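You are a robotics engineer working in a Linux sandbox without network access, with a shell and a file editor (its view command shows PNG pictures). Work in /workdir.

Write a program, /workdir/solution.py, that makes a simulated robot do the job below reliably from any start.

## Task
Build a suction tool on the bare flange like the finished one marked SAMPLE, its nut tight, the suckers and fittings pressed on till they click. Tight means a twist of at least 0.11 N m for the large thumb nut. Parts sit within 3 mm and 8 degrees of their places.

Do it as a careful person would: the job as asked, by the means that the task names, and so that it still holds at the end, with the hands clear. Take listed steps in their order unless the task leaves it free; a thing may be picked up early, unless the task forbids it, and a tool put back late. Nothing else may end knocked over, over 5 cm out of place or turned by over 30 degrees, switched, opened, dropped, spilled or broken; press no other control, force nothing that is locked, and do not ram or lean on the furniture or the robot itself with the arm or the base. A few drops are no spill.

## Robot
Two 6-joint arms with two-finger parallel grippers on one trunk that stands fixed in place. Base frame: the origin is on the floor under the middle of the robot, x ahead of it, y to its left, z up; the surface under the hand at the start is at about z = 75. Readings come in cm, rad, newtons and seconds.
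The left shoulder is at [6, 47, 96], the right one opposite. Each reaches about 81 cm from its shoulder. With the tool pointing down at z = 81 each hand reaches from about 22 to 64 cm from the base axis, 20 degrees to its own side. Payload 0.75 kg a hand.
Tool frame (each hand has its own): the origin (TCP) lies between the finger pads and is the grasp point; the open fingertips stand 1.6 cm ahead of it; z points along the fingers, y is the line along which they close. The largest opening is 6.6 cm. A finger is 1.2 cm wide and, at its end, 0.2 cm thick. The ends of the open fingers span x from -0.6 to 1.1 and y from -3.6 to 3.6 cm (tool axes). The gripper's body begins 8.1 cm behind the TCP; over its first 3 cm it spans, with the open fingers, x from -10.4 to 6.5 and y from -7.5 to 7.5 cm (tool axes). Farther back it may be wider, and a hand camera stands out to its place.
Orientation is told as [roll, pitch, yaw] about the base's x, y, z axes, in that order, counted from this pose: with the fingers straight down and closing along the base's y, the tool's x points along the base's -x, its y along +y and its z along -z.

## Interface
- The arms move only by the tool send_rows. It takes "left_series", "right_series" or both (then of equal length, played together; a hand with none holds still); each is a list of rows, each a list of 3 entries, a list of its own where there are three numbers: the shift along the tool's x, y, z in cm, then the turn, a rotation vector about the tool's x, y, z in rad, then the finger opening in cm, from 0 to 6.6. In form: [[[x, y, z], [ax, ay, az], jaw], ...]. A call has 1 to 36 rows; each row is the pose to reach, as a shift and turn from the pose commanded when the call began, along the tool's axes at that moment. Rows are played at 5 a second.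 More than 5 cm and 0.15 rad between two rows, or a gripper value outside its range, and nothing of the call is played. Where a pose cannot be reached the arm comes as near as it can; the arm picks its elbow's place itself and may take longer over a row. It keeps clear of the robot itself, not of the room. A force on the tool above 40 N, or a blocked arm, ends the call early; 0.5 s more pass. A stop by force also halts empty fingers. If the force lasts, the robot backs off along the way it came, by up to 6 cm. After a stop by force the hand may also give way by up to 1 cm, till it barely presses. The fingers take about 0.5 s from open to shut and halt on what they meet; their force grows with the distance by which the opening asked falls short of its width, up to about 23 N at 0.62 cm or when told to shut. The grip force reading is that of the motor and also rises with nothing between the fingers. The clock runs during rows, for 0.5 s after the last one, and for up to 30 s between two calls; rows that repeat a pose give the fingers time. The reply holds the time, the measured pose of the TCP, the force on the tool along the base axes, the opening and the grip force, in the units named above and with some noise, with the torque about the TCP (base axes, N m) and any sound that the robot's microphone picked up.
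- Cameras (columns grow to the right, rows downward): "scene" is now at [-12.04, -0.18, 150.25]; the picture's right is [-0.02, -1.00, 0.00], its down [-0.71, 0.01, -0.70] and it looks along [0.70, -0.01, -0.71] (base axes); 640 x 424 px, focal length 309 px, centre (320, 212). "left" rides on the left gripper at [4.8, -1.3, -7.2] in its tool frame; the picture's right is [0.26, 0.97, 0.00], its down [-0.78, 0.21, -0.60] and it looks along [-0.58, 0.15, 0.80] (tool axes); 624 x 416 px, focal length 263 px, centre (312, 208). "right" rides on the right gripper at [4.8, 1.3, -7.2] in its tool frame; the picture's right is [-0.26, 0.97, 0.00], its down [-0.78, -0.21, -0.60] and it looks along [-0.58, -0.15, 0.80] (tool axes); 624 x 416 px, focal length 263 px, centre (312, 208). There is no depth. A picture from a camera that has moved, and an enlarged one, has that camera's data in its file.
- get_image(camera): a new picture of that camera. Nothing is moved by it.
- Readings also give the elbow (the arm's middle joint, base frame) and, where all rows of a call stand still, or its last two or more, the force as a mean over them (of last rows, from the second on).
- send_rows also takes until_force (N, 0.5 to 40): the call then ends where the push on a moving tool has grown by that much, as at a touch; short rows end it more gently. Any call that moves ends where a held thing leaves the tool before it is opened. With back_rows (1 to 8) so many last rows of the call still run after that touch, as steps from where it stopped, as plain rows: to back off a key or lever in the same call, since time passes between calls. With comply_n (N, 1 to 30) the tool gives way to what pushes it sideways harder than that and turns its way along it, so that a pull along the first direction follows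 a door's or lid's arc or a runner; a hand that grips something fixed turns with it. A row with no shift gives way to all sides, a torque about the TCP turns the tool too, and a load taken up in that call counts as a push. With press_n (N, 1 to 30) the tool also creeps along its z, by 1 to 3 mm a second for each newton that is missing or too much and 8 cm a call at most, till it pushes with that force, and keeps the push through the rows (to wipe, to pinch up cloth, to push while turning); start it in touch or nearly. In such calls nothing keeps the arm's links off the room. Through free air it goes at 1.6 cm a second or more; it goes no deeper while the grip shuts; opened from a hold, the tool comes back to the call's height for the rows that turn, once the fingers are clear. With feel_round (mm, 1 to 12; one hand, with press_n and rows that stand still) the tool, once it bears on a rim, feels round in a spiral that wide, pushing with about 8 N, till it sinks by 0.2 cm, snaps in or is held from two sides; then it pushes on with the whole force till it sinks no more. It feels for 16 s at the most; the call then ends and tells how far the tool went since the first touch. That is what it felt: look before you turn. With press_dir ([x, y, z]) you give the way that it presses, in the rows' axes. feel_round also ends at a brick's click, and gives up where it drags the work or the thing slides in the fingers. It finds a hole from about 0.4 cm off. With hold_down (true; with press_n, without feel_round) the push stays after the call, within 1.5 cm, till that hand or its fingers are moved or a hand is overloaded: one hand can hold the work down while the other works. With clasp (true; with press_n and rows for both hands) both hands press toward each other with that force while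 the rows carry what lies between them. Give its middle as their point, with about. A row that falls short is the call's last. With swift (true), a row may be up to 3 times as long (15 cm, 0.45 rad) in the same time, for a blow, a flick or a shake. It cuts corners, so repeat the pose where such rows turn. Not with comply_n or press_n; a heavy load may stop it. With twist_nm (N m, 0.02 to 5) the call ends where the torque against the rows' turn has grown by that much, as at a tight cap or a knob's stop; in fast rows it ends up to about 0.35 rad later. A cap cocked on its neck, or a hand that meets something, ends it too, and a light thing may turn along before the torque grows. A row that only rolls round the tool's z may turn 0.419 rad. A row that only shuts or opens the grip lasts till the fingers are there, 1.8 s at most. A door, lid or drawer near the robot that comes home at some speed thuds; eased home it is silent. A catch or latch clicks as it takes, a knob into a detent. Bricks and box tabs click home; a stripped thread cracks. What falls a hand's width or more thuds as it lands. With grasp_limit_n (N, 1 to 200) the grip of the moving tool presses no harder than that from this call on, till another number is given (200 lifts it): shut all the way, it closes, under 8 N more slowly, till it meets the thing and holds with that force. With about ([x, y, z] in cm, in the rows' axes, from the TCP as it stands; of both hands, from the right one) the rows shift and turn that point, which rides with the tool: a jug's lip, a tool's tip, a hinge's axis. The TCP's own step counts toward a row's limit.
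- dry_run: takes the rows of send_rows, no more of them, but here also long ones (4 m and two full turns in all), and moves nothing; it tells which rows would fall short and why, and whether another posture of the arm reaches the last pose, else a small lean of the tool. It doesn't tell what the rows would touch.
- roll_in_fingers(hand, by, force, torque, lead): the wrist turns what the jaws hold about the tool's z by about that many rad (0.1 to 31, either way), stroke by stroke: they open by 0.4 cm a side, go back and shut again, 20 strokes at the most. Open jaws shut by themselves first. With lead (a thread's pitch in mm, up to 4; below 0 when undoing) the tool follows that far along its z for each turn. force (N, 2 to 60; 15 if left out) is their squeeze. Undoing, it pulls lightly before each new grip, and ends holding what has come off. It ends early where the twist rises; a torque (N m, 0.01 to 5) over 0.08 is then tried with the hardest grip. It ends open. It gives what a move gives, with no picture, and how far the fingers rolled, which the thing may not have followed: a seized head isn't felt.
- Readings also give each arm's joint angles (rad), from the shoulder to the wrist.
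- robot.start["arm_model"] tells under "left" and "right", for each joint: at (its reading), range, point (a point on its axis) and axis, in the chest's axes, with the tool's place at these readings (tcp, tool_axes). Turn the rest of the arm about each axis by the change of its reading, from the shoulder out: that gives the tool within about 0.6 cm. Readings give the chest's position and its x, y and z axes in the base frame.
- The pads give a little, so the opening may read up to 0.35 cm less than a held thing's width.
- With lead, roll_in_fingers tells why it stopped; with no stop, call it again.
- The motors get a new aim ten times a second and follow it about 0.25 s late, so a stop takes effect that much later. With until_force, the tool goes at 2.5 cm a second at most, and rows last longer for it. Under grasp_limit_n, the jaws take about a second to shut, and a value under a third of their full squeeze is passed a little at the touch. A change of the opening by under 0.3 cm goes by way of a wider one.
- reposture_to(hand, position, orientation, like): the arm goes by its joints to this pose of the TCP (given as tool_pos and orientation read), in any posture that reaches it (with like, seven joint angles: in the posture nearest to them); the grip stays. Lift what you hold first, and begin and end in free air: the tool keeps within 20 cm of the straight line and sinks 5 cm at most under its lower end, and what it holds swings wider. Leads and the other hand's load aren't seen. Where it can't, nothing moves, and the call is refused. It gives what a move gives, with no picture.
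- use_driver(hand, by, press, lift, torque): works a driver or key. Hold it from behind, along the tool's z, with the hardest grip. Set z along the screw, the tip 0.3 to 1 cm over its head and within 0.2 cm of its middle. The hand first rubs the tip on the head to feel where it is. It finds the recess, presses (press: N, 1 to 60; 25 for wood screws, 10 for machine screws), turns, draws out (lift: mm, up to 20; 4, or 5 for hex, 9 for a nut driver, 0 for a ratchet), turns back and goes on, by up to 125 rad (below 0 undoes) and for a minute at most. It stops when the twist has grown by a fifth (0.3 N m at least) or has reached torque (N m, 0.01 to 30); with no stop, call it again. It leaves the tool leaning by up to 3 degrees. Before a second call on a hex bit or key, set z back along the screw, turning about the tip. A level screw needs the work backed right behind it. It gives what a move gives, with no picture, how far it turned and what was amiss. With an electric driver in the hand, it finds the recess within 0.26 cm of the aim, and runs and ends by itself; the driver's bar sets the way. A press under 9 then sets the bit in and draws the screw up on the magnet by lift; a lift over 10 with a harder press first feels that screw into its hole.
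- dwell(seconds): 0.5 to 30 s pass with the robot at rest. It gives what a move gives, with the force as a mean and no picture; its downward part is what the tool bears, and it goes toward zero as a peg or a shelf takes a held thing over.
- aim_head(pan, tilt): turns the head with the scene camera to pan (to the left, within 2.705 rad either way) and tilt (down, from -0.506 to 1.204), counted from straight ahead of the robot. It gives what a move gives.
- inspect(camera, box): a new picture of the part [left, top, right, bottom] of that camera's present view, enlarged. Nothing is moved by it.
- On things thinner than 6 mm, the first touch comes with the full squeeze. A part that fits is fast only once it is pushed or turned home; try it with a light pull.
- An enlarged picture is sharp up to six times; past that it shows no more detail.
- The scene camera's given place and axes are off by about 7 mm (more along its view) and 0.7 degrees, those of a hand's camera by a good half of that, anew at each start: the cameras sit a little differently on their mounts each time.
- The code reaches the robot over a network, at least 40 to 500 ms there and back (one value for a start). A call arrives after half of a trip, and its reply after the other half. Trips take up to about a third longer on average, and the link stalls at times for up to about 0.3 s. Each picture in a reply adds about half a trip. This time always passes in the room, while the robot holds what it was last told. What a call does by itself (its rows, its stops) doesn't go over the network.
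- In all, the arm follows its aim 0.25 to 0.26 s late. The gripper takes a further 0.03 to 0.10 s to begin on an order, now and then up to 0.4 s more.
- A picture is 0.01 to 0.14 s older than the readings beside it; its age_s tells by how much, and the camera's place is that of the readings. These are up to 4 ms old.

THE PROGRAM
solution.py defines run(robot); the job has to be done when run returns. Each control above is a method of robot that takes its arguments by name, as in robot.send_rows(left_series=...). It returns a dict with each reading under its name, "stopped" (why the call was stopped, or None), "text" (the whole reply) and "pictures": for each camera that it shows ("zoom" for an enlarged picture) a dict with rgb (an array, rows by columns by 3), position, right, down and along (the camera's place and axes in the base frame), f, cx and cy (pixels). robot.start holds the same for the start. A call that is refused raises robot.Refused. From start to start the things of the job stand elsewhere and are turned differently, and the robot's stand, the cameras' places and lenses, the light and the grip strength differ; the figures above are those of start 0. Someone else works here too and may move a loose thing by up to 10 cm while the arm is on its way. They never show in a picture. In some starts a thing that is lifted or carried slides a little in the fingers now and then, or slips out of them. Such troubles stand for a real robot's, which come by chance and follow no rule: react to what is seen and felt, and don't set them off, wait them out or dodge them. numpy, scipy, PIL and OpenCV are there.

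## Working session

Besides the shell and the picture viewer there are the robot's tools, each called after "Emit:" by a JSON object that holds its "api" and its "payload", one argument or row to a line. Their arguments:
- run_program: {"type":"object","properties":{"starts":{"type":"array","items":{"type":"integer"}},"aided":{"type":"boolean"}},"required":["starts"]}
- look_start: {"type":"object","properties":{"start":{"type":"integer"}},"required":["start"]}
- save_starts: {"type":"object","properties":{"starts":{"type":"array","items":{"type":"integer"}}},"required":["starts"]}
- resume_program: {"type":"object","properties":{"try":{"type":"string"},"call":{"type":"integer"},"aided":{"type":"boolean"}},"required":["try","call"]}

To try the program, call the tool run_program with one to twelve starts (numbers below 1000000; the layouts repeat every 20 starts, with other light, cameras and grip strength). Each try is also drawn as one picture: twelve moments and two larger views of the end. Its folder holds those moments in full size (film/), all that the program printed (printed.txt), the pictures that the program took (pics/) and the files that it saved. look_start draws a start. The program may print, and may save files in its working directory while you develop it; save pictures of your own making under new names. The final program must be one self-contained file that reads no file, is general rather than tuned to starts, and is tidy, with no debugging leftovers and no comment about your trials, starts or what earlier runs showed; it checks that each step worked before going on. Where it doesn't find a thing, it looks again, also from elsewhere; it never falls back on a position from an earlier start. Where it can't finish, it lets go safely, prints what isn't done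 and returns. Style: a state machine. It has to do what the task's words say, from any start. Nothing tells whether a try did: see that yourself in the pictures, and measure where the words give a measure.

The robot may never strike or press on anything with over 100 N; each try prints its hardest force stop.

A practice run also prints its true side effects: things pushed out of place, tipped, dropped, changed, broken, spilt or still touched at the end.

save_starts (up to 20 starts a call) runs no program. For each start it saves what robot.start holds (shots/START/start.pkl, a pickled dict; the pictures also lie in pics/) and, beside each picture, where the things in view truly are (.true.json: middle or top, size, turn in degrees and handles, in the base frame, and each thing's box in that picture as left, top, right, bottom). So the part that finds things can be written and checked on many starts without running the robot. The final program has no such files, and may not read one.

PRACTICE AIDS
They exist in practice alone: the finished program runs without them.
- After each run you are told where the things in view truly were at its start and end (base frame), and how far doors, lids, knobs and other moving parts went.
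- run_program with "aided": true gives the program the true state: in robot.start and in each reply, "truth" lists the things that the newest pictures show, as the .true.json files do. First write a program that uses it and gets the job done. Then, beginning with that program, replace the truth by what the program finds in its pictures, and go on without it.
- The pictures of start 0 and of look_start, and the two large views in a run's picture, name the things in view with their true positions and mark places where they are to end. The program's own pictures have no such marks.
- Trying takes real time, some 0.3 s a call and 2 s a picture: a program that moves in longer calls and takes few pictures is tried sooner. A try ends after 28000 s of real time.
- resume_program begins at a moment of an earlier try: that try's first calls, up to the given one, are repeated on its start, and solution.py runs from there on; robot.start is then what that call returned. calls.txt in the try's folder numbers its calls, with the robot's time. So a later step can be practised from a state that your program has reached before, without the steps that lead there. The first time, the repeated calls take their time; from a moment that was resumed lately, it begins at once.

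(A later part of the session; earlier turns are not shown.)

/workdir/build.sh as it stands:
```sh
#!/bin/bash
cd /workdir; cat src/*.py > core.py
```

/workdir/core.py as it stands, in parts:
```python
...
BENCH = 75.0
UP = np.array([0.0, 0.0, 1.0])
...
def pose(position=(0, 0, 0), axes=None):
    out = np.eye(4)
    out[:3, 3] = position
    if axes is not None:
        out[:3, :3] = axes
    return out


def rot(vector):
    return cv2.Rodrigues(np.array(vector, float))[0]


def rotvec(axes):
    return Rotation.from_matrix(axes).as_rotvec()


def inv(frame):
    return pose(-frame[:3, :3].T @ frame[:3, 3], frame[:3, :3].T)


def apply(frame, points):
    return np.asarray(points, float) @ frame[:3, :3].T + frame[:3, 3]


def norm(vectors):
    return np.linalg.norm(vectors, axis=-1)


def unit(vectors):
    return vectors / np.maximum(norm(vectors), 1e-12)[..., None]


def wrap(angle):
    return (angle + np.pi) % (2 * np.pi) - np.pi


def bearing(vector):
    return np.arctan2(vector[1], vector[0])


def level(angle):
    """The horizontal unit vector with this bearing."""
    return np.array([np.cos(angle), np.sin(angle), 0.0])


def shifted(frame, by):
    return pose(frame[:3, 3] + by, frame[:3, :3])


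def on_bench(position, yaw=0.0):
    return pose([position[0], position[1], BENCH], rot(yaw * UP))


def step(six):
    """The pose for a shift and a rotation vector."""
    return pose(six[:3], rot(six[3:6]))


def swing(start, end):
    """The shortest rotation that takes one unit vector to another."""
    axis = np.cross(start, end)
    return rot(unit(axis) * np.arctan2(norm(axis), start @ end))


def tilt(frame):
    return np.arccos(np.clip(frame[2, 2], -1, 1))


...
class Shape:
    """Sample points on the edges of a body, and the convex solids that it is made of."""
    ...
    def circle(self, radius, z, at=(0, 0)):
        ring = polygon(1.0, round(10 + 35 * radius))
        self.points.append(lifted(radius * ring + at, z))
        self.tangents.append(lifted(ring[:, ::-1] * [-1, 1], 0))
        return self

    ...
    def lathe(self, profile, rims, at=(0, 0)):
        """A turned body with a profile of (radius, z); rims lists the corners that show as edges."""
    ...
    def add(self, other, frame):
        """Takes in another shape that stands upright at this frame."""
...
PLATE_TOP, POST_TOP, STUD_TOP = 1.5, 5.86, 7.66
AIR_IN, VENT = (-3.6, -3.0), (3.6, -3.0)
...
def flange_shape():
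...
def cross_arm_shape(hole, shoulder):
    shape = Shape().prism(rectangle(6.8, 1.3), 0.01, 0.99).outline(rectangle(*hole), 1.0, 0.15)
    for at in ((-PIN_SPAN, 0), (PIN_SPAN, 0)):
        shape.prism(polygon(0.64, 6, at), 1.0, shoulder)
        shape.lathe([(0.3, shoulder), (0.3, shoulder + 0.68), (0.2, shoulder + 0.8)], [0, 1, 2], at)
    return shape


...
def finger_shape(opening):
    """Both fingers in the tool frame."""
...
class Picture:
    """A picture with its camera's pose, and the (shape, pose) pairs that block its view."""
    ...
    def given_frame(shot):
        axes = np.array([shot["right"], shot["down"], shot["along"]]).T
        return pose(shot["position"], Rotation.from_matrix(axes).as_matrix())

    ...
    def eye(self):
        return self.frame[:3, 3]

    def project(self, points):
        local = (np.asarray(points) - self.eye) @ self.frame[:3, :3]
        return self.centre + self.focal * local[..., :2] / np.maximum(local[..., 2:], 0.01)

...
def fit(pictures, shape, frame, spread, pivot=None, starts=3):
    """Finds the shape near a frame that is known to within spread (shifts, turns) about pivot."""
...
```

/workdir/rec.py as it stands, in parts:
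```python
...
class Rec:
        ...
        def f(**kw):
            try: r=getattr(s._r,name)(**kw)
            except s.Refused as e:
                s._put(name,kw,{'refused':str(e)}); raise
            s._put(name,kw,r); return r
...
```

View /workdir/v/a.png

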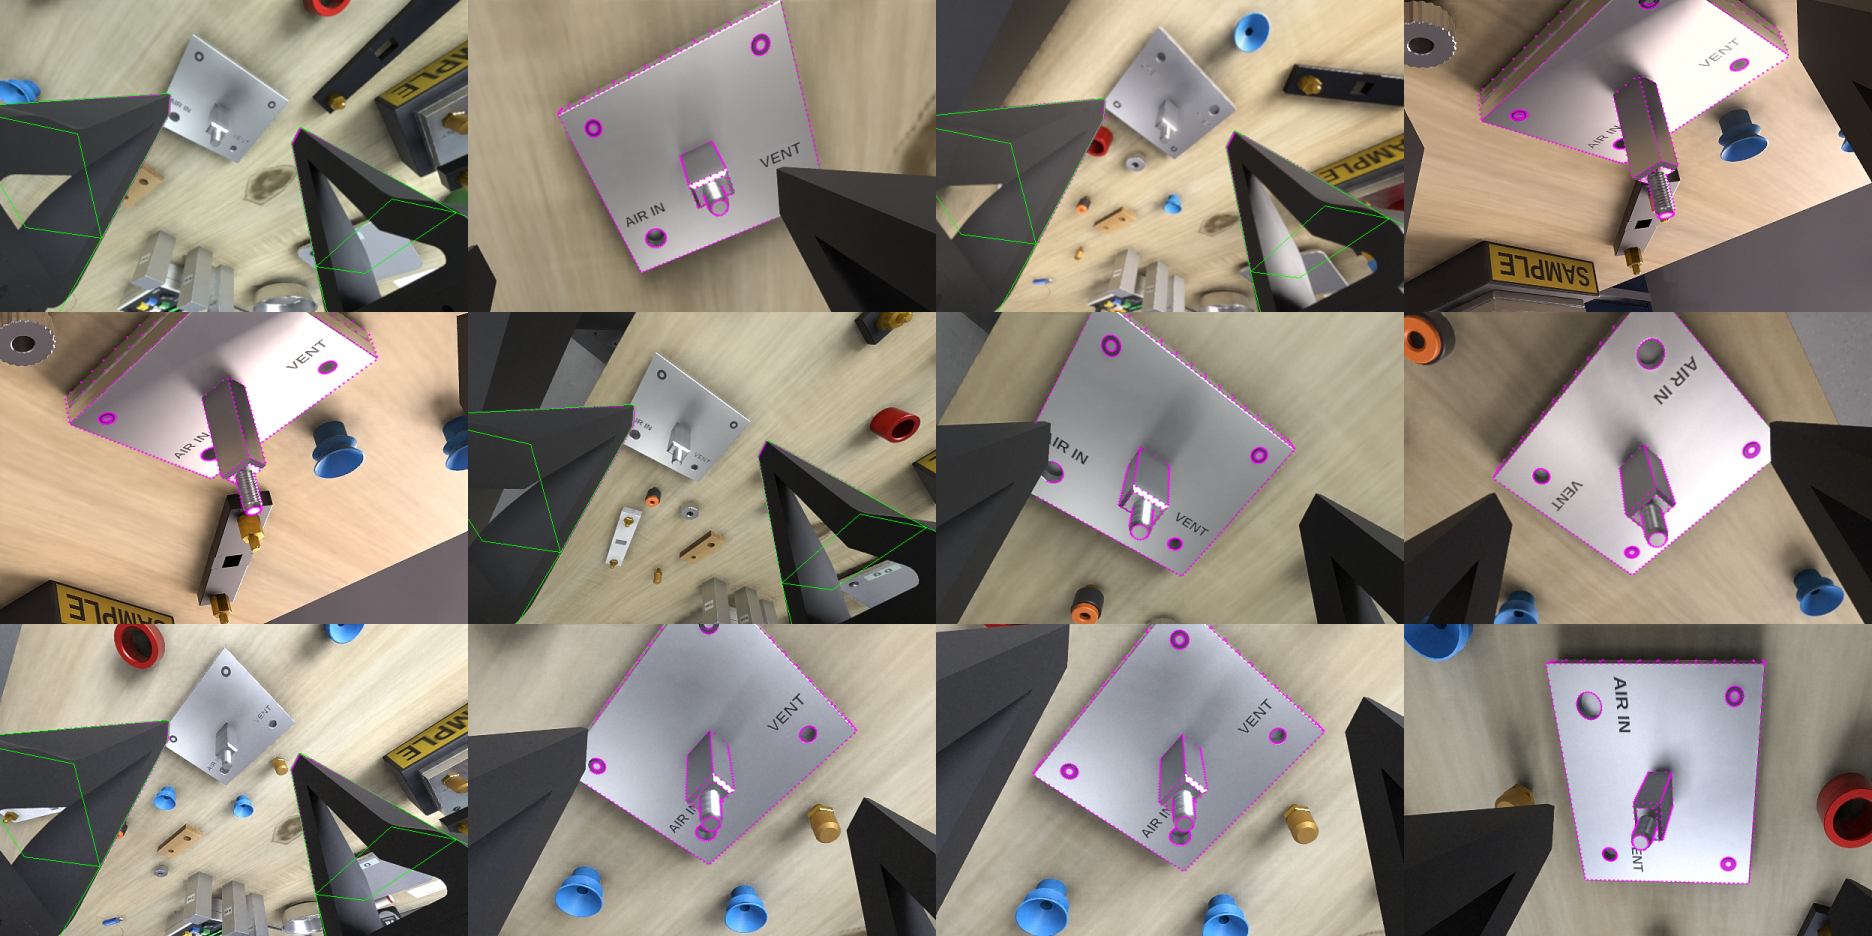

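```bash
cd /workdir; cat > src/e_hand.py <<'E'
# ---------------------------------------------------------------- the arms

OPEN = 6.6
FINGERTIP = np.array([0.36, 0.0, 1.53])  # the middle between the fingers' ends, in the tool frame


def tool_axes(heading, lean=0.0):
    """The tool with its camera looking toward heading, and its fingers leaning that way."""
    return rot(heading * UP) @ rot([0, -lean, 0]) @ np.diag([-1.0, 1.0, -1.0])


def tool_at(point, axes, offset=FINGERTIP):
    """The tool pose that brings a point of the tool to a point of the room."""
    return pose(point - axes @ offset, axes)


class Hand:
    """One arm: its true pose from the readings, and moves that allow for its soft joints."""

    FRICTION = np.array([0.004, 0.012, 0, 0.006, 0.0015, 0.001, 0.003])  # how far a moving joint trails
    SAG = np.array([0, 0.004, 0, -0.002, 0, 0.022, 0])
    GIVE = 1 / np.array([43, 200, np.inf, 227, 35, 37, 10]) / 100        # rad per N cm
    WRIST = 20.0                                                         # from the wrist's centre to the TCP

    def __init__(self, robot, side):
        start = robot.start
        self.robot, self.side = robot, side
        self.model = start["arm_model"][side]
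        self.chest = pose(start["chest position"], np.array(start["chest axes"]).T)
        self.shoulder = apply(self.chest, self.model["point"][1])
        self.zero = np.zeros(7)
        self.sense = np.zeros(7)
        self.jaw = OPEN
        self.heard = ""
        self.read(start)
        self.given_mount = inv(self.reading) @ Picture.given_frame(start["pictures"][side])
        self.mount = self.given_mount
        self.restart_command()

    # kinematics

    def forward(self, joints):
        """The tool pose and the Jacobian at these joint angles."""
        frame, axes, points = self.chest, [], []
        for axis, point, turn in zip(unit(np.array(self.model["axis"])), self.model["point"],
                                     joints - self.model["at"]):
            axes.append(frame[:3, :3] @ axis)
            points.append(apply(frame, point))
            turned = rot(axis * turn)
            frame = frame @ pose(point - turned @ point, turned)
        frame = frame @ self.tool
        return frame, np.hstack([np.cross(axes, frame[:3, 3] - points), axes]).T

    @cached_property
    def tool(self):
        return pose(self.model["tcp"], Rotation.from_matrix(np.array(self.model["tool_axes"]).T).as_matrix())

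    def solve(self, goal, joints=None):
        """The joint angles for a tool pose, near the given or the present ones."""
        joints = self.joints if joints is None else joints
        weights = np.array([1, 1, 1, 20, 20, 20])
        for _ in range(40):
            frame, jacobian = self.forward(joints)
            miss = weights * np.r_[goal[:3, 3] - frame[:3, 3], rotvec(goal[:3, :3] @ frame[:3, :3].T)]
            if norm(miss) < 1e-3:
                break
            jacobian = weights[:, None] * jacobian
            change = np.linalg.solve(jacobian.T @ jacobian + 0.3 * np.eye(7), jacobian.T @ miss)
            joints = joints + change * min(1, 0.4 / abs(change).max())
            joints[3] = max(joints[3], 0.25)
        return np.r_[joints[:6], wrap(joints[6])]

    def correction(self, joints, zero):
        """Takes a pose as it is read to the true one, given the joints' zero errors."""
        return self.forward(joints + zero)[0] @ inv(self.forward(joints)[0])

    @property
    def frame(self):
        return self.correction(self.joints, self.zero) @ self.reading

    def toward(self, point):
        return bearing(point[:2] - self.shoulder[:2])

    def stretch(self, goal):
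        return norm(apply(goal, [0, 0, -self.WRIST]) - self.shoulder)

    # readings and pictures

    def read(self, reply):
        turn = Rotation.from_euler("xyz", reply[f"{self.side}_orientation"]).as_matrix()
        self.reading = pose(reply[f"{self.side}_tool_pos"], turn @ tool_axes(0))
        self.joints = np.array(reply[f"{self.side}_joint angles"], float)
        self.opening = reply[f"{self.side}_gripper_width"]
        self.reply = reply

    def picture(self, shot):
        self.reading = Picture.given_frame(shot) @ inv(self.given_mount)
        frame = self.frame
        return Picture(shot, frame @ self.mount, [(finger_shape(round(self.opening, 2)), frame)])

    def look(self, points=None, margin=0.5):
        """A picture from the hand's camera, enlarged about the given points."""
        if points is None:
            return self.picture(self.robot.get_image(camera=self.side)["pictures"][self.side])
        whole = Picture(self.robot.start["pictures"][self.side], self.frame @ self.mount)
        box = zoom_box(whole, points, margin)
        return self.picture(self.robot.inspect(camera=self.side, box=box)["pictures"]["zoom"])

    # moves

    def restart_command(self):
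        """Takes the commanded pose from the readings, after the robot has changed it by itself."""
        self.lead = -self.SAG
        self.command = self.forward(self.solve(self.reading) + self.lead + self.FRICTION * self.sense)[0]

    def play(self, commands, jaws=None, **options):
        """Sends commanded poses as rows. True if they were all played."""
        jaws = [self.jaw] * len(commands) if jaws is None else jaws
        for first in range(0, len(commands), 36):
            rows = []
            for command, jaw in zip(commands[first:first + 36], jaws[first:]):
                change = inv(self.command) @ command
                rows.append([change[:3, 3].tolist(), rotvec(change[:3, :3]).tolist(), float(jaw)])
            reply = self.robot.send_rows(**{f"{self.side}_series": rows}, **options)
            self.command, self.jaw = command, jaw
            self.read(reply)
            if reply["stopped"] or "out of reach" in reply["text"]:
                self.restart_command()
                return False
        return True

    def follow(self, goals, pushes=None, rest=1, **options):
        """Leads the tool through true poses; with pushes, bearing down with so many newtons."""
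        joints, commands = self.solve(self.reading), [self.command]
        for index, goal in enumerate(goals):
            wanted = self.solve(goal, joints) - self.zero
            self.sense = np.clip(self.sense + (wanted - joints) / 0.004, -1, 1)
            joints = wanted
            wanted = wanted + self.lead + self.FRICTION * self.sense
            if pushes is not None:
                wanted = wanted - self.GIVE * self.forward(joints)[1][2] * pushes[index]
            commands += between(commands[-1], self.forward(wanted)[0], 4.9, 0.148)
        done = self.play(commands[1:] + commands[-1:] * rest, **options)
        if done and pushes is None:
            self.note_lead()
        return done

    def note_lead(self):
        self.lead = self.solve(self.command) - self.solve(self.reading) - self.FRICTION * self.sense

    def path(self, goal, stride):
        """Poses on the straight way to the goal, with the wrist turning the way that it can."""
        start = self.frame
        first, last = self.solve(start), self.solve(goal)
        turns = [self.forward(first + share * (last - first))[0][:3, :3] for share in np.linspace(0, 1, 7)]
        turn = 6 * max(norm(rotvec(one.T @ other)) for one, other in zip(turns, turns[1:]))
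        count = int(max(norm(goal[:3, 3] - start[:3, 3]) / stride, turn / 0.135)) + 1
        return [pose(start[:3, 3] + share * (goal[:3, 3] - start[:3, 3]),
                     self.forward(first + share * (last - first))[0][:3, :3])
                for share in np.arange(1, count + 1) / count]

    def move(self, goal, stride=3.0, rest=1):
        return self.follow(self.path(goal, stride), rest=rest)

    def nudge(self, point, by, turn=0.0):
        """Shifts a point that rides with the tool sideways by the wrist alone, which has little friction."""
        joints = self.solve(self.command)
        frame, jacobian = self.forward(self.joints + self.zero)
        sweep = jacobian[:3, 4:] + np.cross(jacobian[3:, 4:].T, point - frame[:3, 3]).T
        joints[4:] += np.linalg.solve(np.vstack([sweep[:2], jacobian[5, 4:]]), [by[0], by[1], turn])
        if self.play([self.forward(joints)[0]] * 2):
            self.note_lead()

    def set_jaw(self, *openings, **options):
        return self.play([self.command] * len(openings), openings, **options)


def between(start, end, stride, turn):
    """Even steps from one pose to another, none longer than stride and turn."""
    change = inv(start) @ end
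    six = np.r_[change[:3, 3], rotvec(change[:3, :3])]
    count = int(max(norm(six[:3]) / stride, norm(six[3:]) / turn)) + 1
    return [start @ step(six * (index + 1) / count) for index in range(count)]


def zoom_box(whole, points, margin):
    """The part of a camera's whole view, in its proportions, that holds these points."""
    points = np.atleast_2d(points)
    pixels = whole.project(points)
    spare = margin * whole.focal / norm(points - whole.eye).mean()
    low, high = (pixels.min(0) - spare).clip(0, whole.size), (pixels.max(0) + spare).clip(0, whole.size)
    half = whole.size / 2 * np.clip(((high - low) / whole.size).max(), 1 / 6, 0.98)
    middle = np.clip((low + high) / 2, half, whole.size - half)
    return np.rint(np.r_[middle - half, middle + half]).astype(int).tolist()


E
./build.sh
cat > exp1.py <<'E'
from core import *
from rec import Rec
import sys
np.set_printoptions(precision=2,suppress=True,linewidth=200)
LOG=open('dev.txt','w')
def log(*a): print(*[round(float(x),2) if isinstance(x,float) else x for x in a],file=LOG,flush=True)
FL=flange_shape()
SH={'red collar':Shape().lathe([(1.5,.05),(1.5,2.35)],[0,1]).circle(1.088,2.4),
'blue sucker':Shape().lathe([(.85,0),(.85,.9),(1.2,1.2),(.85,1.5),(1.35,2.1)],[0,2,4]),
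'large thumb nut':Shape().lathe([(.72,0),(.72,.4),(1.21,.4),(1.21,1.35)],[0,2,3]).circle(.436,1.38),
'black hose fitting':Shape().lathe([(.485,0),(.485,.78),(.9,.78),(.9,2),(.716,2),(.716,2.46)],[0,2,3,5]).circle(.378,2.48),
'brass silencer':Shape().lathe([(.339,0),(.339,.77),(.685,1.17),(.685,2.39),(.484,2.6)],[0,3,4]),
'black cross arm':cross_arm_shape((.82,.57),2.4),'white cross arm':cross_arm_shape((.57,.82),1.4)}
def tr(r,name,near=None):
    ts=[t for t in r['truth'] if t['name']==name]
    if not ts: return None
    return min(ts,key=lambda t:0 if near is None else norm(np.array(t['centre'])[:2]-near[:2]))
def tp(t): return on_bench(t['centre'],np.radians(t['yaw']))
def ts(h,name):
    t=tr(h.reply,name,h.frame[:3,3]); f=tr(h.reply,'bare tool flange')
    return (t and (t['centre'],t['tilt'],t['yaw'],t['foot_top_z'][0]),f and (f['centre'],f['tilt'],f['yaw']))
def extra(r):
    return {k:v for k,v in r.items() if not k.startswith(('left_','right_','chest','head','text','truth','pictures','clock')) and 'allow a turn' not in k and v}
def st(h,name,tag):
    r=h.reply; log('  ',tag,'t',r['clock'],'tip',apply(h.frame,FINGERTIP),'w',h.opening,r[h.side+'_grasp_force'],'F',r[h.side+'_force'],ts(h,name),extra(r) or '')
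def park(h): h.move(pose([30,np.sign(h.shoulder[1])*38,102],tool_axes(0)),4,0)
def calibrate(h,F):
    az=h.toward(F[:3,3]); obs=[]; mounts=[]
    for k,(turn,lean,high,back) in enumerate([(0,0,15,3),(.9,0,12,0),(0,.45,12,10),(-.9,0,12,0),(0,0,11.5,2)]):
        G=pose(F[:3,3]+high*UP-level(az+turn)*back-level(az)*2,tool_axes(az+turn,lean))
        while h.stretch(G)>58: G=pose(G[:3,3]-level(az)*.3,rot(-.02*level(az+np.pi/2))@G[:3,:3])
        h.move(G,rest=2)
        if k<2:
            p=h.look(); f=finger_shape(h.opening); out=Shape(); out.points,out.tangents=f.points,f.tangents; p.blockers=[]
            r=fit([p],out,h.frame,[.4,.4,.4,.003,.003,.003],h.frame); h.mount=inv(r.frame)@p.frame
            log('mount',(h.mount@inv(h.given_mount))[:3,3],r.share)
        p=h.look(apply(F,FL.corners),2 if k==0 else 1)
        r=fit([p],FL,F,[1.2,1.2,.6,.05,.05,.07],pose(F[:3,3]+2*UP))
        obs.append((h.joints,h.reading,inv(p.frame)@r.frame))
        def res(x):
            o=[x[:6]/[.017,.012,.012,.04,.04,.05],x[6:12]/[.04,.04,.04,.003,.003,.003]]
            for q,T,seen in obs:
                d=inv(on_bench(x[12:14],x[14]))@h.correction(q,np.insert(x[:6],2,0))@T@step(x[6:12])@h.mount@seen
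                o.append(np.r_[d[:3,3]/.05,rotvec(d[:3,:3])/.003])
            return np.concatenate(o)
        s=least_squares(res,np.r_[np.zeros(12),F[:2,3],bearing(F[:3,0])]); x=s.x
        h.zero=np.insert(x[:6],2,0); F=on_bench(x[12:14],x[14])
        log('cal',r.share,np.degrees(x[:6]),x[6:9],np.degrees(x[9:12]),x[12:14],np.degrees(x[14]),abs(s.fun).max())
    h.mount=step(x[6:12])@h.mount
    return F
def pick(h,name,T,heading,tipz,width,**opt):
    S=SH[name]; rnd='arm' not in name; ax=tool_axes(heading)
    for high,sp in((6,.6),(3,.15)):
        h.jaw=min(OPEN,width+2)
        h.move(tool_at(T[:3,3]+UP*high,ax))
        p=h.look(apply(T,S.corners),3*sp+.3)
        r=fit([p],S,T,[sp,sp,.06,.004,.004,1e-4 if rnd else .03]); T=r.frame; log(' see',name,T[:3,3],r.share)
        if not rnd: heading=heading+wrap(2*(bearing(T[:3,0])-heading))/2; ax=tool_axes(heading)
    h.move(tool_at(T[:3,3]+UP*(tipz+.6),ax),1); st(h,name,'above')
    G=tool_at(T[:3,3]+UP*tipz,ax); h.move(G,.4); st(h,name,'down')
    for k in range(3):
        tip=apply(h.frame,FINGERTIP); e=T[:3,3]-tip
        if norm(e[:2])<.06: break
        h.nudge(tip,e); st(h,name,'nudge')
    held=inv(h.frame)@T; held[1,3]=0
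    h.set_jaw(width+.8,width+.4,width,width-.4,0,0,**opt); st(h,name,'shut')
    h.move(shifted(h.frame,3*UP),1.5); st(h,name,'lift')
    log(' held prior',held[:3,3],held[:3,2]*57.3)
    return see_held(h,name,held)
def see_held(h,name,held):
    S=SH[name]; p=h.look(apply(h.frame@held,S.corners),.4)
    r=fit([p],S,h.frame@held,[.15,.05,.15,.02,.06,1e-4 if 'arm' not in name else .02],h.frame@pose(FINGERTIP-.5*UP)); held=inv(h.frame)@r.frame
    log(' held',held[:3,3],held[:3,2]*57.3,r.share,'world',r.frame[:3,3],np.degrees(tilt(r.frame)))
    return held
def place(h,name,held,F,A,seat,entry,heading,force):
    S=SH[name]; rnd='arm' not in name
    def goal(z):
        P=F@seat
        if rnd:
            ax=tool_axes(heading); ax=swing(ax@held[:3,2],UP)@ax
            return tool_at(np.r_[P[:2,3],F[2,3]+z],ax,held[:3,3])
        P=min((P,P@pose(axes=rot(np.pi*UP))),key=lambda P:abs(wrap(bearing(-(P@inv(held))[:3,0])-heading))).copy(); P[2,3]=F[2,3]+z
        return P@inv(held)
    def err():
        d=inv(F@seat)@h.frame@held
        return d[:3,3],np.degrees(np.r_[d[:2,2],0 if rnd else wrap(2*bearing(d[:3,0]))/2])
    up=h.frame.copy(); up[2,3]=BENCH+13.5
    h.move(up,rest=0); G=goal(10.5); h.move(G); st(h,name,'over')
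    for z,sp in((max(entry+2.5,8.3*(entry==POST_TOP)),.3),(entry+.45,.1)):
        h.move(goal(z),1)
        held=see_held(h,name,held)
        p=h.look(apply(F,A.corners),.5); p.blockers.append((S,h.frame@held))
        r=fit([p],A,F,[sp,sp,.1,.005,.005,sp/8]); F=r.frame; log(' flange',F[:3,3],np.degrees(rotvec(F[:3,:3])),r.share,r.seen,'err',*err())
        for k in range(6):
            P=h.frame@held; e=(F@seat)[:3,3]-P[:3,3]
            if norm(e[:2])<sp*.35: break
            h.nudge(P[:3,3],e*.8,-np.radians(err()[1][2])); log('   nudge',*err())
    st(h,name,'ready')
    G=h.frame; z0=err()[0][2]; z=z0
    for zz,f in((z0-.4,0),(z0-.8,0),(0,0),(0,4),(0,8),(0,12),(0,16),(0,22),(0,28)):
        if f>force: break
        n=max(3,int(abs(z-zz)/.25))
        h.follow([shifted(G,UP*(q-z0)) for q in np.linspace(z,zz,n+1)[1:]],np.linspace(max(0,f-4),f,n+1)[1:]); z=zz
        log('   push',zz,f,'err',*err()); st(h,name,'')
        if 'click' in h.reply['text']: break
    h.follow([shifted(G,-z0*UP)]*3,[f*.6,f*.3,0]); st(h,name,'eased')
    return F,held
def release(h,name,width):
    h.set_jaw(width,width+.6,width+1.2); st(h,name,'open')
    h.follow(h.path(shifted(h.frame,3*UP),1),[0]*9); G=h.frame.copy(); G[2,3]=BENCH+13.5; h.move(G); h.look(); h.set_jaw(OPEN); st(h,name,'clear')
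def run(robot):
    robot=Rec(robot); S=robot.start
    H=[Hand(robot,s) for s in('left','right')]
    for h in H: park(h)
    F0=tp(tr(S,'bare tool flange')); FF={}
    for h in H: FF[h]=calibrate(h,F0); park(h)
    placed=[]
    suck=[t for t in S['truth'] if t['name']=='blue sucker']; last=None
    for name,seat,entry,tipz,width,force in [('black hose fitting',pose([*AIR_IN,.72]),1.5,1.0,1.8,28),('brass silencer',pose([*VENT,.72]),1.5,1.25,1.4,28),('red collar',pose([0,0,1.5]),POST_TOP,.9,3,4),
        ('black cross arm',pose([0,0,3.9]),POST_TOP,.25,2.6,4),('white cross arm',pose([0,0,4.9],rot(UP*np.pi/2)),POST_TOP,.25,2.6,4),('large thumb nut',pose([0,0,7.2]),STUD_TOP,.45,2.45,4)]+[('blue sucker',pose([x,y,6.3]),7.1,.6,2.7,28) for x,y in((5.6,0),(-5.6,0),(0,5.6),(0,-5.6))]:
        t=suck.pop() if 'sucker' in name else tr(S,name); T=tp(t)
        h=min(H,key=lambda h:max(norm((T[:3,3]-h.shoulder)[:2]),norm(((F0@seat)[:3,3]-h.shoulder)[:2])))
        if last is not None and last is not h: park(last)
        last=h; F=FF[h]; log('=====',name,h.side,t['centre'],norm((T[:3,3]-h.shoulder)[:2]),norm(((F0@seat)[:3,3]-h.shoulder)[:2]))
        hd=h.toward(T[:3,3])
        if 'arm' in name: hd+=wrap(2*(bearing(T[:3,0])-hd))/2
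        h.move(tool_at(T[:3,3]+UP*12,tool_axes(hd)))
        h.look(); h.set_jaw(OPEN); T=tp(tr(h.reply,name,T[:3,3]) or t)
        held=pick(h,name,T,hd,tipz,width)
        A=Shape().add(FL,pose())
        for n,s in placed: A.add(SH[n],s)
        hd=h.toward((F@seat)[:3,3])
        if entry==1.5:
            inward=bearing(F[:3,3]-(F@seat)[:3,3]); hd=inward+np.clip(wrap(hd-inward),-1.3,1.3)
        FF[h],held=place(h,name,held,F,A,seat,entry,hd,force)
        if 'nut' in name:
            for k in range(4):
                r=robot.roll_in_fingers(hand=h.side,by=20,force=15,torque=.15,lead=1.25); h.read(r); h.restart_command(); st(h,name,'roll'); h.look()
            seat=pose([0,0,5.9])
        release(h,name,width); placed.append((name,seat))
E
cat > solution.py <<'E'
import sys,os
os.environ['OMP_NUM_THREADS']='1'
sys.path.insert(0,'/workdir')
from exp1 import run
E
```

```text
(no output)
```

Emit:
{"api": "run_program", "payload": {
  "starts": [6,11],
  "aided": true
}}

```text
start 6: the program ran to its end; ended at 749 s after 456 calls; force stops 0; side effects: none; picture: runs/008_start6/film.png
truly, at the start (base frame, cm): bare tool flange middle [28.6, 2.7, 78.9], turned 7.0 degrees; red collar middle [44.9, 17.5, 76.2], turned -3.0 degrees; black cross arm middle [34.8, 25.9, 76.6], turned 91.0 degrees; white cross arm middle [33.3, -18.2, 76.1], turned 107.0 degrees; large thumb nut middle [37.1, -6.2, 75.7], turned 130.0 degrees; black hose fitting middle [31.6, -6.7, 76.2], turned -137.0 degrees; brass silencer middle [43.1, -22.4, 76.3], turned -169.0 degrees; blue sucker middle [42.2, 26.2, 76.1], turned 33.0 degrees; blue sucker middle [25.6, 17.1, 76.1], turned 77.0 degrees; blue sucker middle [45.7, 2.9, 76.1], turned -61.0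 degrees; blue sucker middle [40.6, 5.8, 76.1], turned 105.0 degrees; small wooden holder middle [44.5, -12.0, 75.5], turned -90.0 degrees; short test block middle [55.0, -20.0, 78.7], turned -93.0 degrees; middle test block middle [63.0, -18.5, 79.5], turned -88.0 degrees
truly, at the end (base frame, cm): bare tool flange middle [30.0, 2.4, 78.9], turned -15.0 degrees; black cross arm middle [30.0, 2.4, 80.6], turned 165.0 degrees; white cross arm middle [30.0, 2.4, 81.1], turned 74.0 degrees; large thumb nut middle [30.0, 2.4, 82.5], turned -31.0 degrees; black hose fitting middle [25.7, 0.4, 77.1], turned -146.0 degrees; brass silencer middle [32.7, -1.4, 77.1], turned -153.0 degrees; blue sucker middle [29.4, -1.8, 82.2], turned -1.0 degrees; blue sucker middle [22.0, 9.8, 76.1], turned 101.0 degrees; blue sucker middle [32.0, 4.5, 77.6], turned 11.0 degrees; small wooden holder middle [44.5, -12.0, 75.5], turned -90.0 degrees; short test block middle [55.0, -20.0, 78.7], turned -93.0 degrees; usb stick middle [51.4, -51.7, 75.4], turned -20.0 degrees; middle test block middle [63.0, -18.5, 79.5], turned -88.0 degrees; speed dial middle [64.2, -40.3, 80.4], turned to 70.0 degrees (shut 0.0, open 70.0); probe button middle [64.1, -36.0, 79.8], slid to -0.0 (shut 0.0, open 0.3); down button middle [63.7, -32.7, 79.8], slid to -0.0 (shut 0.0, open 0.3)
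truly, parts that move: speed dial turns from 0 (shut) to 70 (open) degrees: 70 at the start, 70 to 70 on the way, 70 at the end; probe button slides from 0 (shut) to 3 (open) mm: -0 at the start, -0 to -0 on the way, -0 at the end; down button slides from 0 (shut) to 3 (open) mm: -0 at the start, -0 to -0 on the way, -0 at the end; power switch turns from 0 (shut) to 20 (open) degrees: 20 at the start, 20 to 20 on the way, 20 at the end; parts scale tare button slides from 0 (shut) to 2 (open) mm: -0 at the start, -0 to -0 on the way, -0 at the end

start 11: the program crashed; ended at 64 s after 49 calls; force stops 0; side effects: st fitting is still touched; picture: runs/008_start11/film.png
truly, at the start (base frame, cm): bare tool flange middle [28.9, 4.8, 78.9], turned -173.0 degrees; red collar middle [27.0, -4.7, 76.2], turned -75.0 degrees; black cross arm middle [39.3, 20.1, 76.6], turned -136.0 degrees; white cross arm middle [24.7, -26.6, 76.1], turned -73.0 degrees; large thumb nut middle [32.3, -3.7, 75.7], turned 127.0 degrees; black hose fitting middle [32.9, -16.2, 76.2], turned -133.0 degrees; brass silencer middle [41.9, -31.1, 76.3], turned -115.0 degrees; blue sucker middle [23.2, 20.0, 76.1], turned -127.0 degrees; blue sucker middle [28.2, 14.1, 76.1], turned 122.0 degrees; blue sucker middle [41.4, -5.0, 76.1], turned 65.0 degrees; blue sucker middle [22.4, -10.7, 76.1], turned -167.0 degrees; small wooden holder middle [39.5, -17.0, 75.5], turned -90.0 degrees; short test block middle [50.0, -25.0, 78.7], turned -93.0 degrees; middle test block middle [58.0, -23.5, 79.5], turned -88.0 degrees; power switch middle [59.2, -33.2, 79.8], turned to 20.0 degrees (shut 0.0, open 20.0); tall test block middle [66.0, -25.0, 80.5], turned -82.0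 degrees
truly, at the end (base frame, cm): bare tool flange middle [28.9, 4.8, 78.9], turned -173.0 degrees; red collar middle [27.0, -4.7, 76.2], turned -75.0 degrees; black cross arm middle [39.3, 20.1, 76.6], turned -136.0 degrees; white cross arm middle [24.7, -26.6, 76.1], turned -73.0 degrees; large thumb nut middle [32.3, -3.7, 75.7], turned 127.0 degrees; black hose fitting middle [29.3, -6.0, 81.1], turned -62.0 degrees; blue sucker middle [23.2, 20.0, 76.1], turned -127.0 degrees; blue sucker middle [28.2, 14.1, 76.1], turned 122.0 degrees; blue sucker middle [41.4, -5.0, 76.1], turned 65.0 degrees; blue sucker middle [22.4, -10.7, 76.1], turned -167.0 degrees; small wooden holder middle [39.5, -17.0, 75.5], turned -90.0 degrees; short test block middle [50.0, -25.0, 78.7], turned -93.0 degrees; middle test block middle [58.0, -23.5, 79.5], turned -88.0 degrees; parts scale tare button middle [69.4, -5.5, 76.9], slid to -0.0 (shut 0.0, open 0.2); power switch middle [59.2, -33.2, 79.8], turned to 20.0 degrees (shut 0.0, open 20.0); tall test block middle [66.0, -25.0, 80.5], turned -82.0 degrees
truly, parts that move: power switch turns from 0 (shut) to 20 (open) degrees: 20 at the start, 20 to 20 on the way, 20 at the end; down button slides from 0 (shut) to 3 (open) mm: -0 at the start, -0 to -0 on the way, -0 at the end; probe button slides from 0 (shut) to 3 (open) mm: -0 at the start, -0 to -0 on the way, -0 at the end; parts scale tare button slides from 0 (shut) to 2 (open) mm: -0 at the start, -0 to -0 on the way, -0 at the end
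Traceback (most recent call last):
  File "/workdir/exp1.py", line 135, in run
    FF[h],held=place(h,name,held,F,A,seat,entry,hd,force)
               ~~~~~^^^^^^^^^^^^^^^^^^^^^^^^^^^^^^^^^^^^^
  File "/workdir/exp1.py", line 97, in place
    h.nudge(P[:3,3],e*.8,-np.radians(err()[1][2])); log('   nudge',*err())
    ~~~~~~~^^^^^^^^^^^^^^^^^^^^^^^^^^^^^^^^^^^^^^^
  File "/workdir/core.py", line 605, in nudge
    if self.play([self.forward(joints)[0]] * 2):
       ~~~~~~~~~^^^^^^^^^^^^^^^^^^^^^^^^^^^^^^^
  File "/workdir/core.py", line 558, in play
    reply = self.robot.send_rows(**{f"{self.side}_series": rows}, **options)
  File "/workdir/rec.py", line 14, in f
    try: r=getattr(s._r,name)(**kw)
           ~~~~~~~~~~~~~~~~~~^^^^^^
Refused: row 1 steps farther than a row can; nothing moved
```

```bash
cd /workdir; wc runs/008*/dev.txt; head -75 runs/008_start11/dev.txt | cut -c1-260
```

```text
   29   552  3059 runs/008_start11/dev.txt
  425  7494 41074 runs/008_start6/dev.txt
  454  8046 44133 total
mount [ 0.16  0.01 -0.21] 0.91
cal 0.81 [-0.   -0.36 -0.3   2.85 -2.06  0.02] [-0. -0. -0.] [ 0.02 -0.01 -0.  ] [28.86  3.86] -177.5 1.24
mount [ 0.17  0.01 -0.22] 0.95
cal 0.8 [ 0.   -0.24 -0.34  2.59 -2.4   3.8 ] [ 0.01 -0.02 -0.  ] [ 0.11  0.03 -0.01] [29.24  4.05] -173.8 1.33
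cal 0.8 [-0.   -0.24 -0.35  2.16 -2.26  4.77] [-0.02 -0.02 -0.01] [ 0.37  0.06 -0.02] [29.46  4.21] -173.05 2.17
cal 0.85 [-0.   -0.39 -0.06  2.26 -2.41  4.82] [-0.03  0.02 -0.01] [ 0.29  0.01 -0.02] [29.42  4.34] -172.93 2.22
cal 0.77 [-0.   -0.38 -0.06  2.24 -2.41  4.89] [-0.04  0.02 -0.02] [ 0.28  0.02 -0.02] [29.42  4.35] -172.89 2.38
mount [-0.81 -0.29  0.11] 0.96
cal 0.87 [-0.    0.23  0.03  1.95 -2.52 -0.08] [ 0. -0.  0.] [-0.01 -0.01 -0.  ] [28.91  5.24] -169.9 1.1
mount [-0.82 -0.28  0.1 ] 0.96
cal 0.88 [-0.    0.24  0.03  1.89 -2.37  2.63] [-0.01 -0.01  0.  ] [-0.06 -0.08  0.01] [29.12  5.04] -172.6 1.03
cal 0.89 [ 0.    0.35 -0.18  1.99 -2.2   2.21] [-0.02 -0.01  0.  ] [ 0.02 -0.08  0.01] [29.06  5.09] -172.23 0.96
cal 0.88 [ 0.    0.42 -0.28  1.93 -2.12  2.19] [-0.04 -0.03  0.  ] [ 0.01 -0.16  0.01] [29.1   5.13] -172.15 0.93
cal 0.87 [-0.    0.4  -0.25  1.94 -2.13  2.16] [-0.03 -0.03  0.  ] [-0.   -0.18  0.01] [29.09  5.13] -172.13 1.02
===== black hose fitting right [32.9, -16.2, 76.2] 40.89 61.07
 see black hose fitting [ 33.31 -15.82  74.95] 0.84
 see black hose fitting [ 33.31 -15.85  74.91] 0.84
   above t 50.2 tip [ 33.56 -15.68  76.7 ] w 3.8 0.0 F [0.0, -1.1, 3.0] (([32.9, -16.2, 76.2], 0, -133.0, 75.0), ([28.9, 4.8, 78.9], 0, -173.0)) 
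   down t 51.6 tip [ 33.13 -15.95  75.7 ] w 3.8 0.0 F [0.2, 0.7, 1.0] (([32.9, -16.2, 76.2], 0, -133.0, 75.0), ([28.9, 4.8, 78.9], 0, -173.0)) 
   nudge t 52.6 tip [ 33.2  -15.87  75.69] w 3.8 0.1 F [1.0, 0.9, 1.5] (([32.9, -16.2, 76.2], 0, -133.0, 75.0), ([28.9, 4.8, 78.9], 0, -173.0)) 
   nudge t 53.6 tip [ 33.25 -15.77  75.67] w 3.8 0.1 F [-0.4, -0.6, 2.2] (([32.9, -16.2, 76.2], 0, -133.0, 75.0), ([28.9, 4.8, 78.9], 0, -173.0)) 
   nudge t 54.6 tip [ 33.44 -15.88  75.62] w 3.8 0.1 F [1.6, 0.9, 1.5] (([32.9, -16.2, 76.2], 0, -133.0, 75.0), ([28.9, 4.8, 78.9], 0, -173.0)) 
   shut t 56.6 tip [ 33.34 -15.96  75.64] w 1.66 30.9 F [0.9, 1.9, 3.5] (([33.0, -16.3, 76.3], 1, -133.0, 75.0), ([28.9, 4.8, 78.9], 0, -173.0)) 
   lift t 58.0 tip [ 33.33 -15.96  78.81] w 1.66 31.1 F [-0.5, 0.1, -3.6] (([33.0, -16.3, 79.4], 1, -133.0, 78.2), ([28.9, 4.8, 78.9], 0, -173.0)) 
 held prior [0.43 0.   2.24] [ -0.5   -0.44 -57.3 ]
 held [0.18 0.   2.23] [ -0.11  -1.53 -57.28] 0.78 world [ 33.38 -15.9   78.09] 1.2
   over t 62.2 tip [32.27 -2.32 85.75] w 1.66 30.8 F [-0.6, -0.8, 1.2] (([32.1, -2.2, 86.4], 22, -69.0, 84.7), ([28.9, 4.8, 78.9], 0, -173.0)) {'right hand out of reach, approached as far as the arm can': 'row 10 (row 10: joint 2 at its end (1 is at the should
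 held [0.18 0.01 2.22] [ -0.08  -1.5  -57.28] 0.77 world [29.37 -6.25 80.  ] 37.0
 flange [29.1   5.17 75.01] [  -0.07    0.01 -172.09] 0.91 164 err [ 4.92 14.35  4.27] [-21.76 -26.75   0.  ]
```

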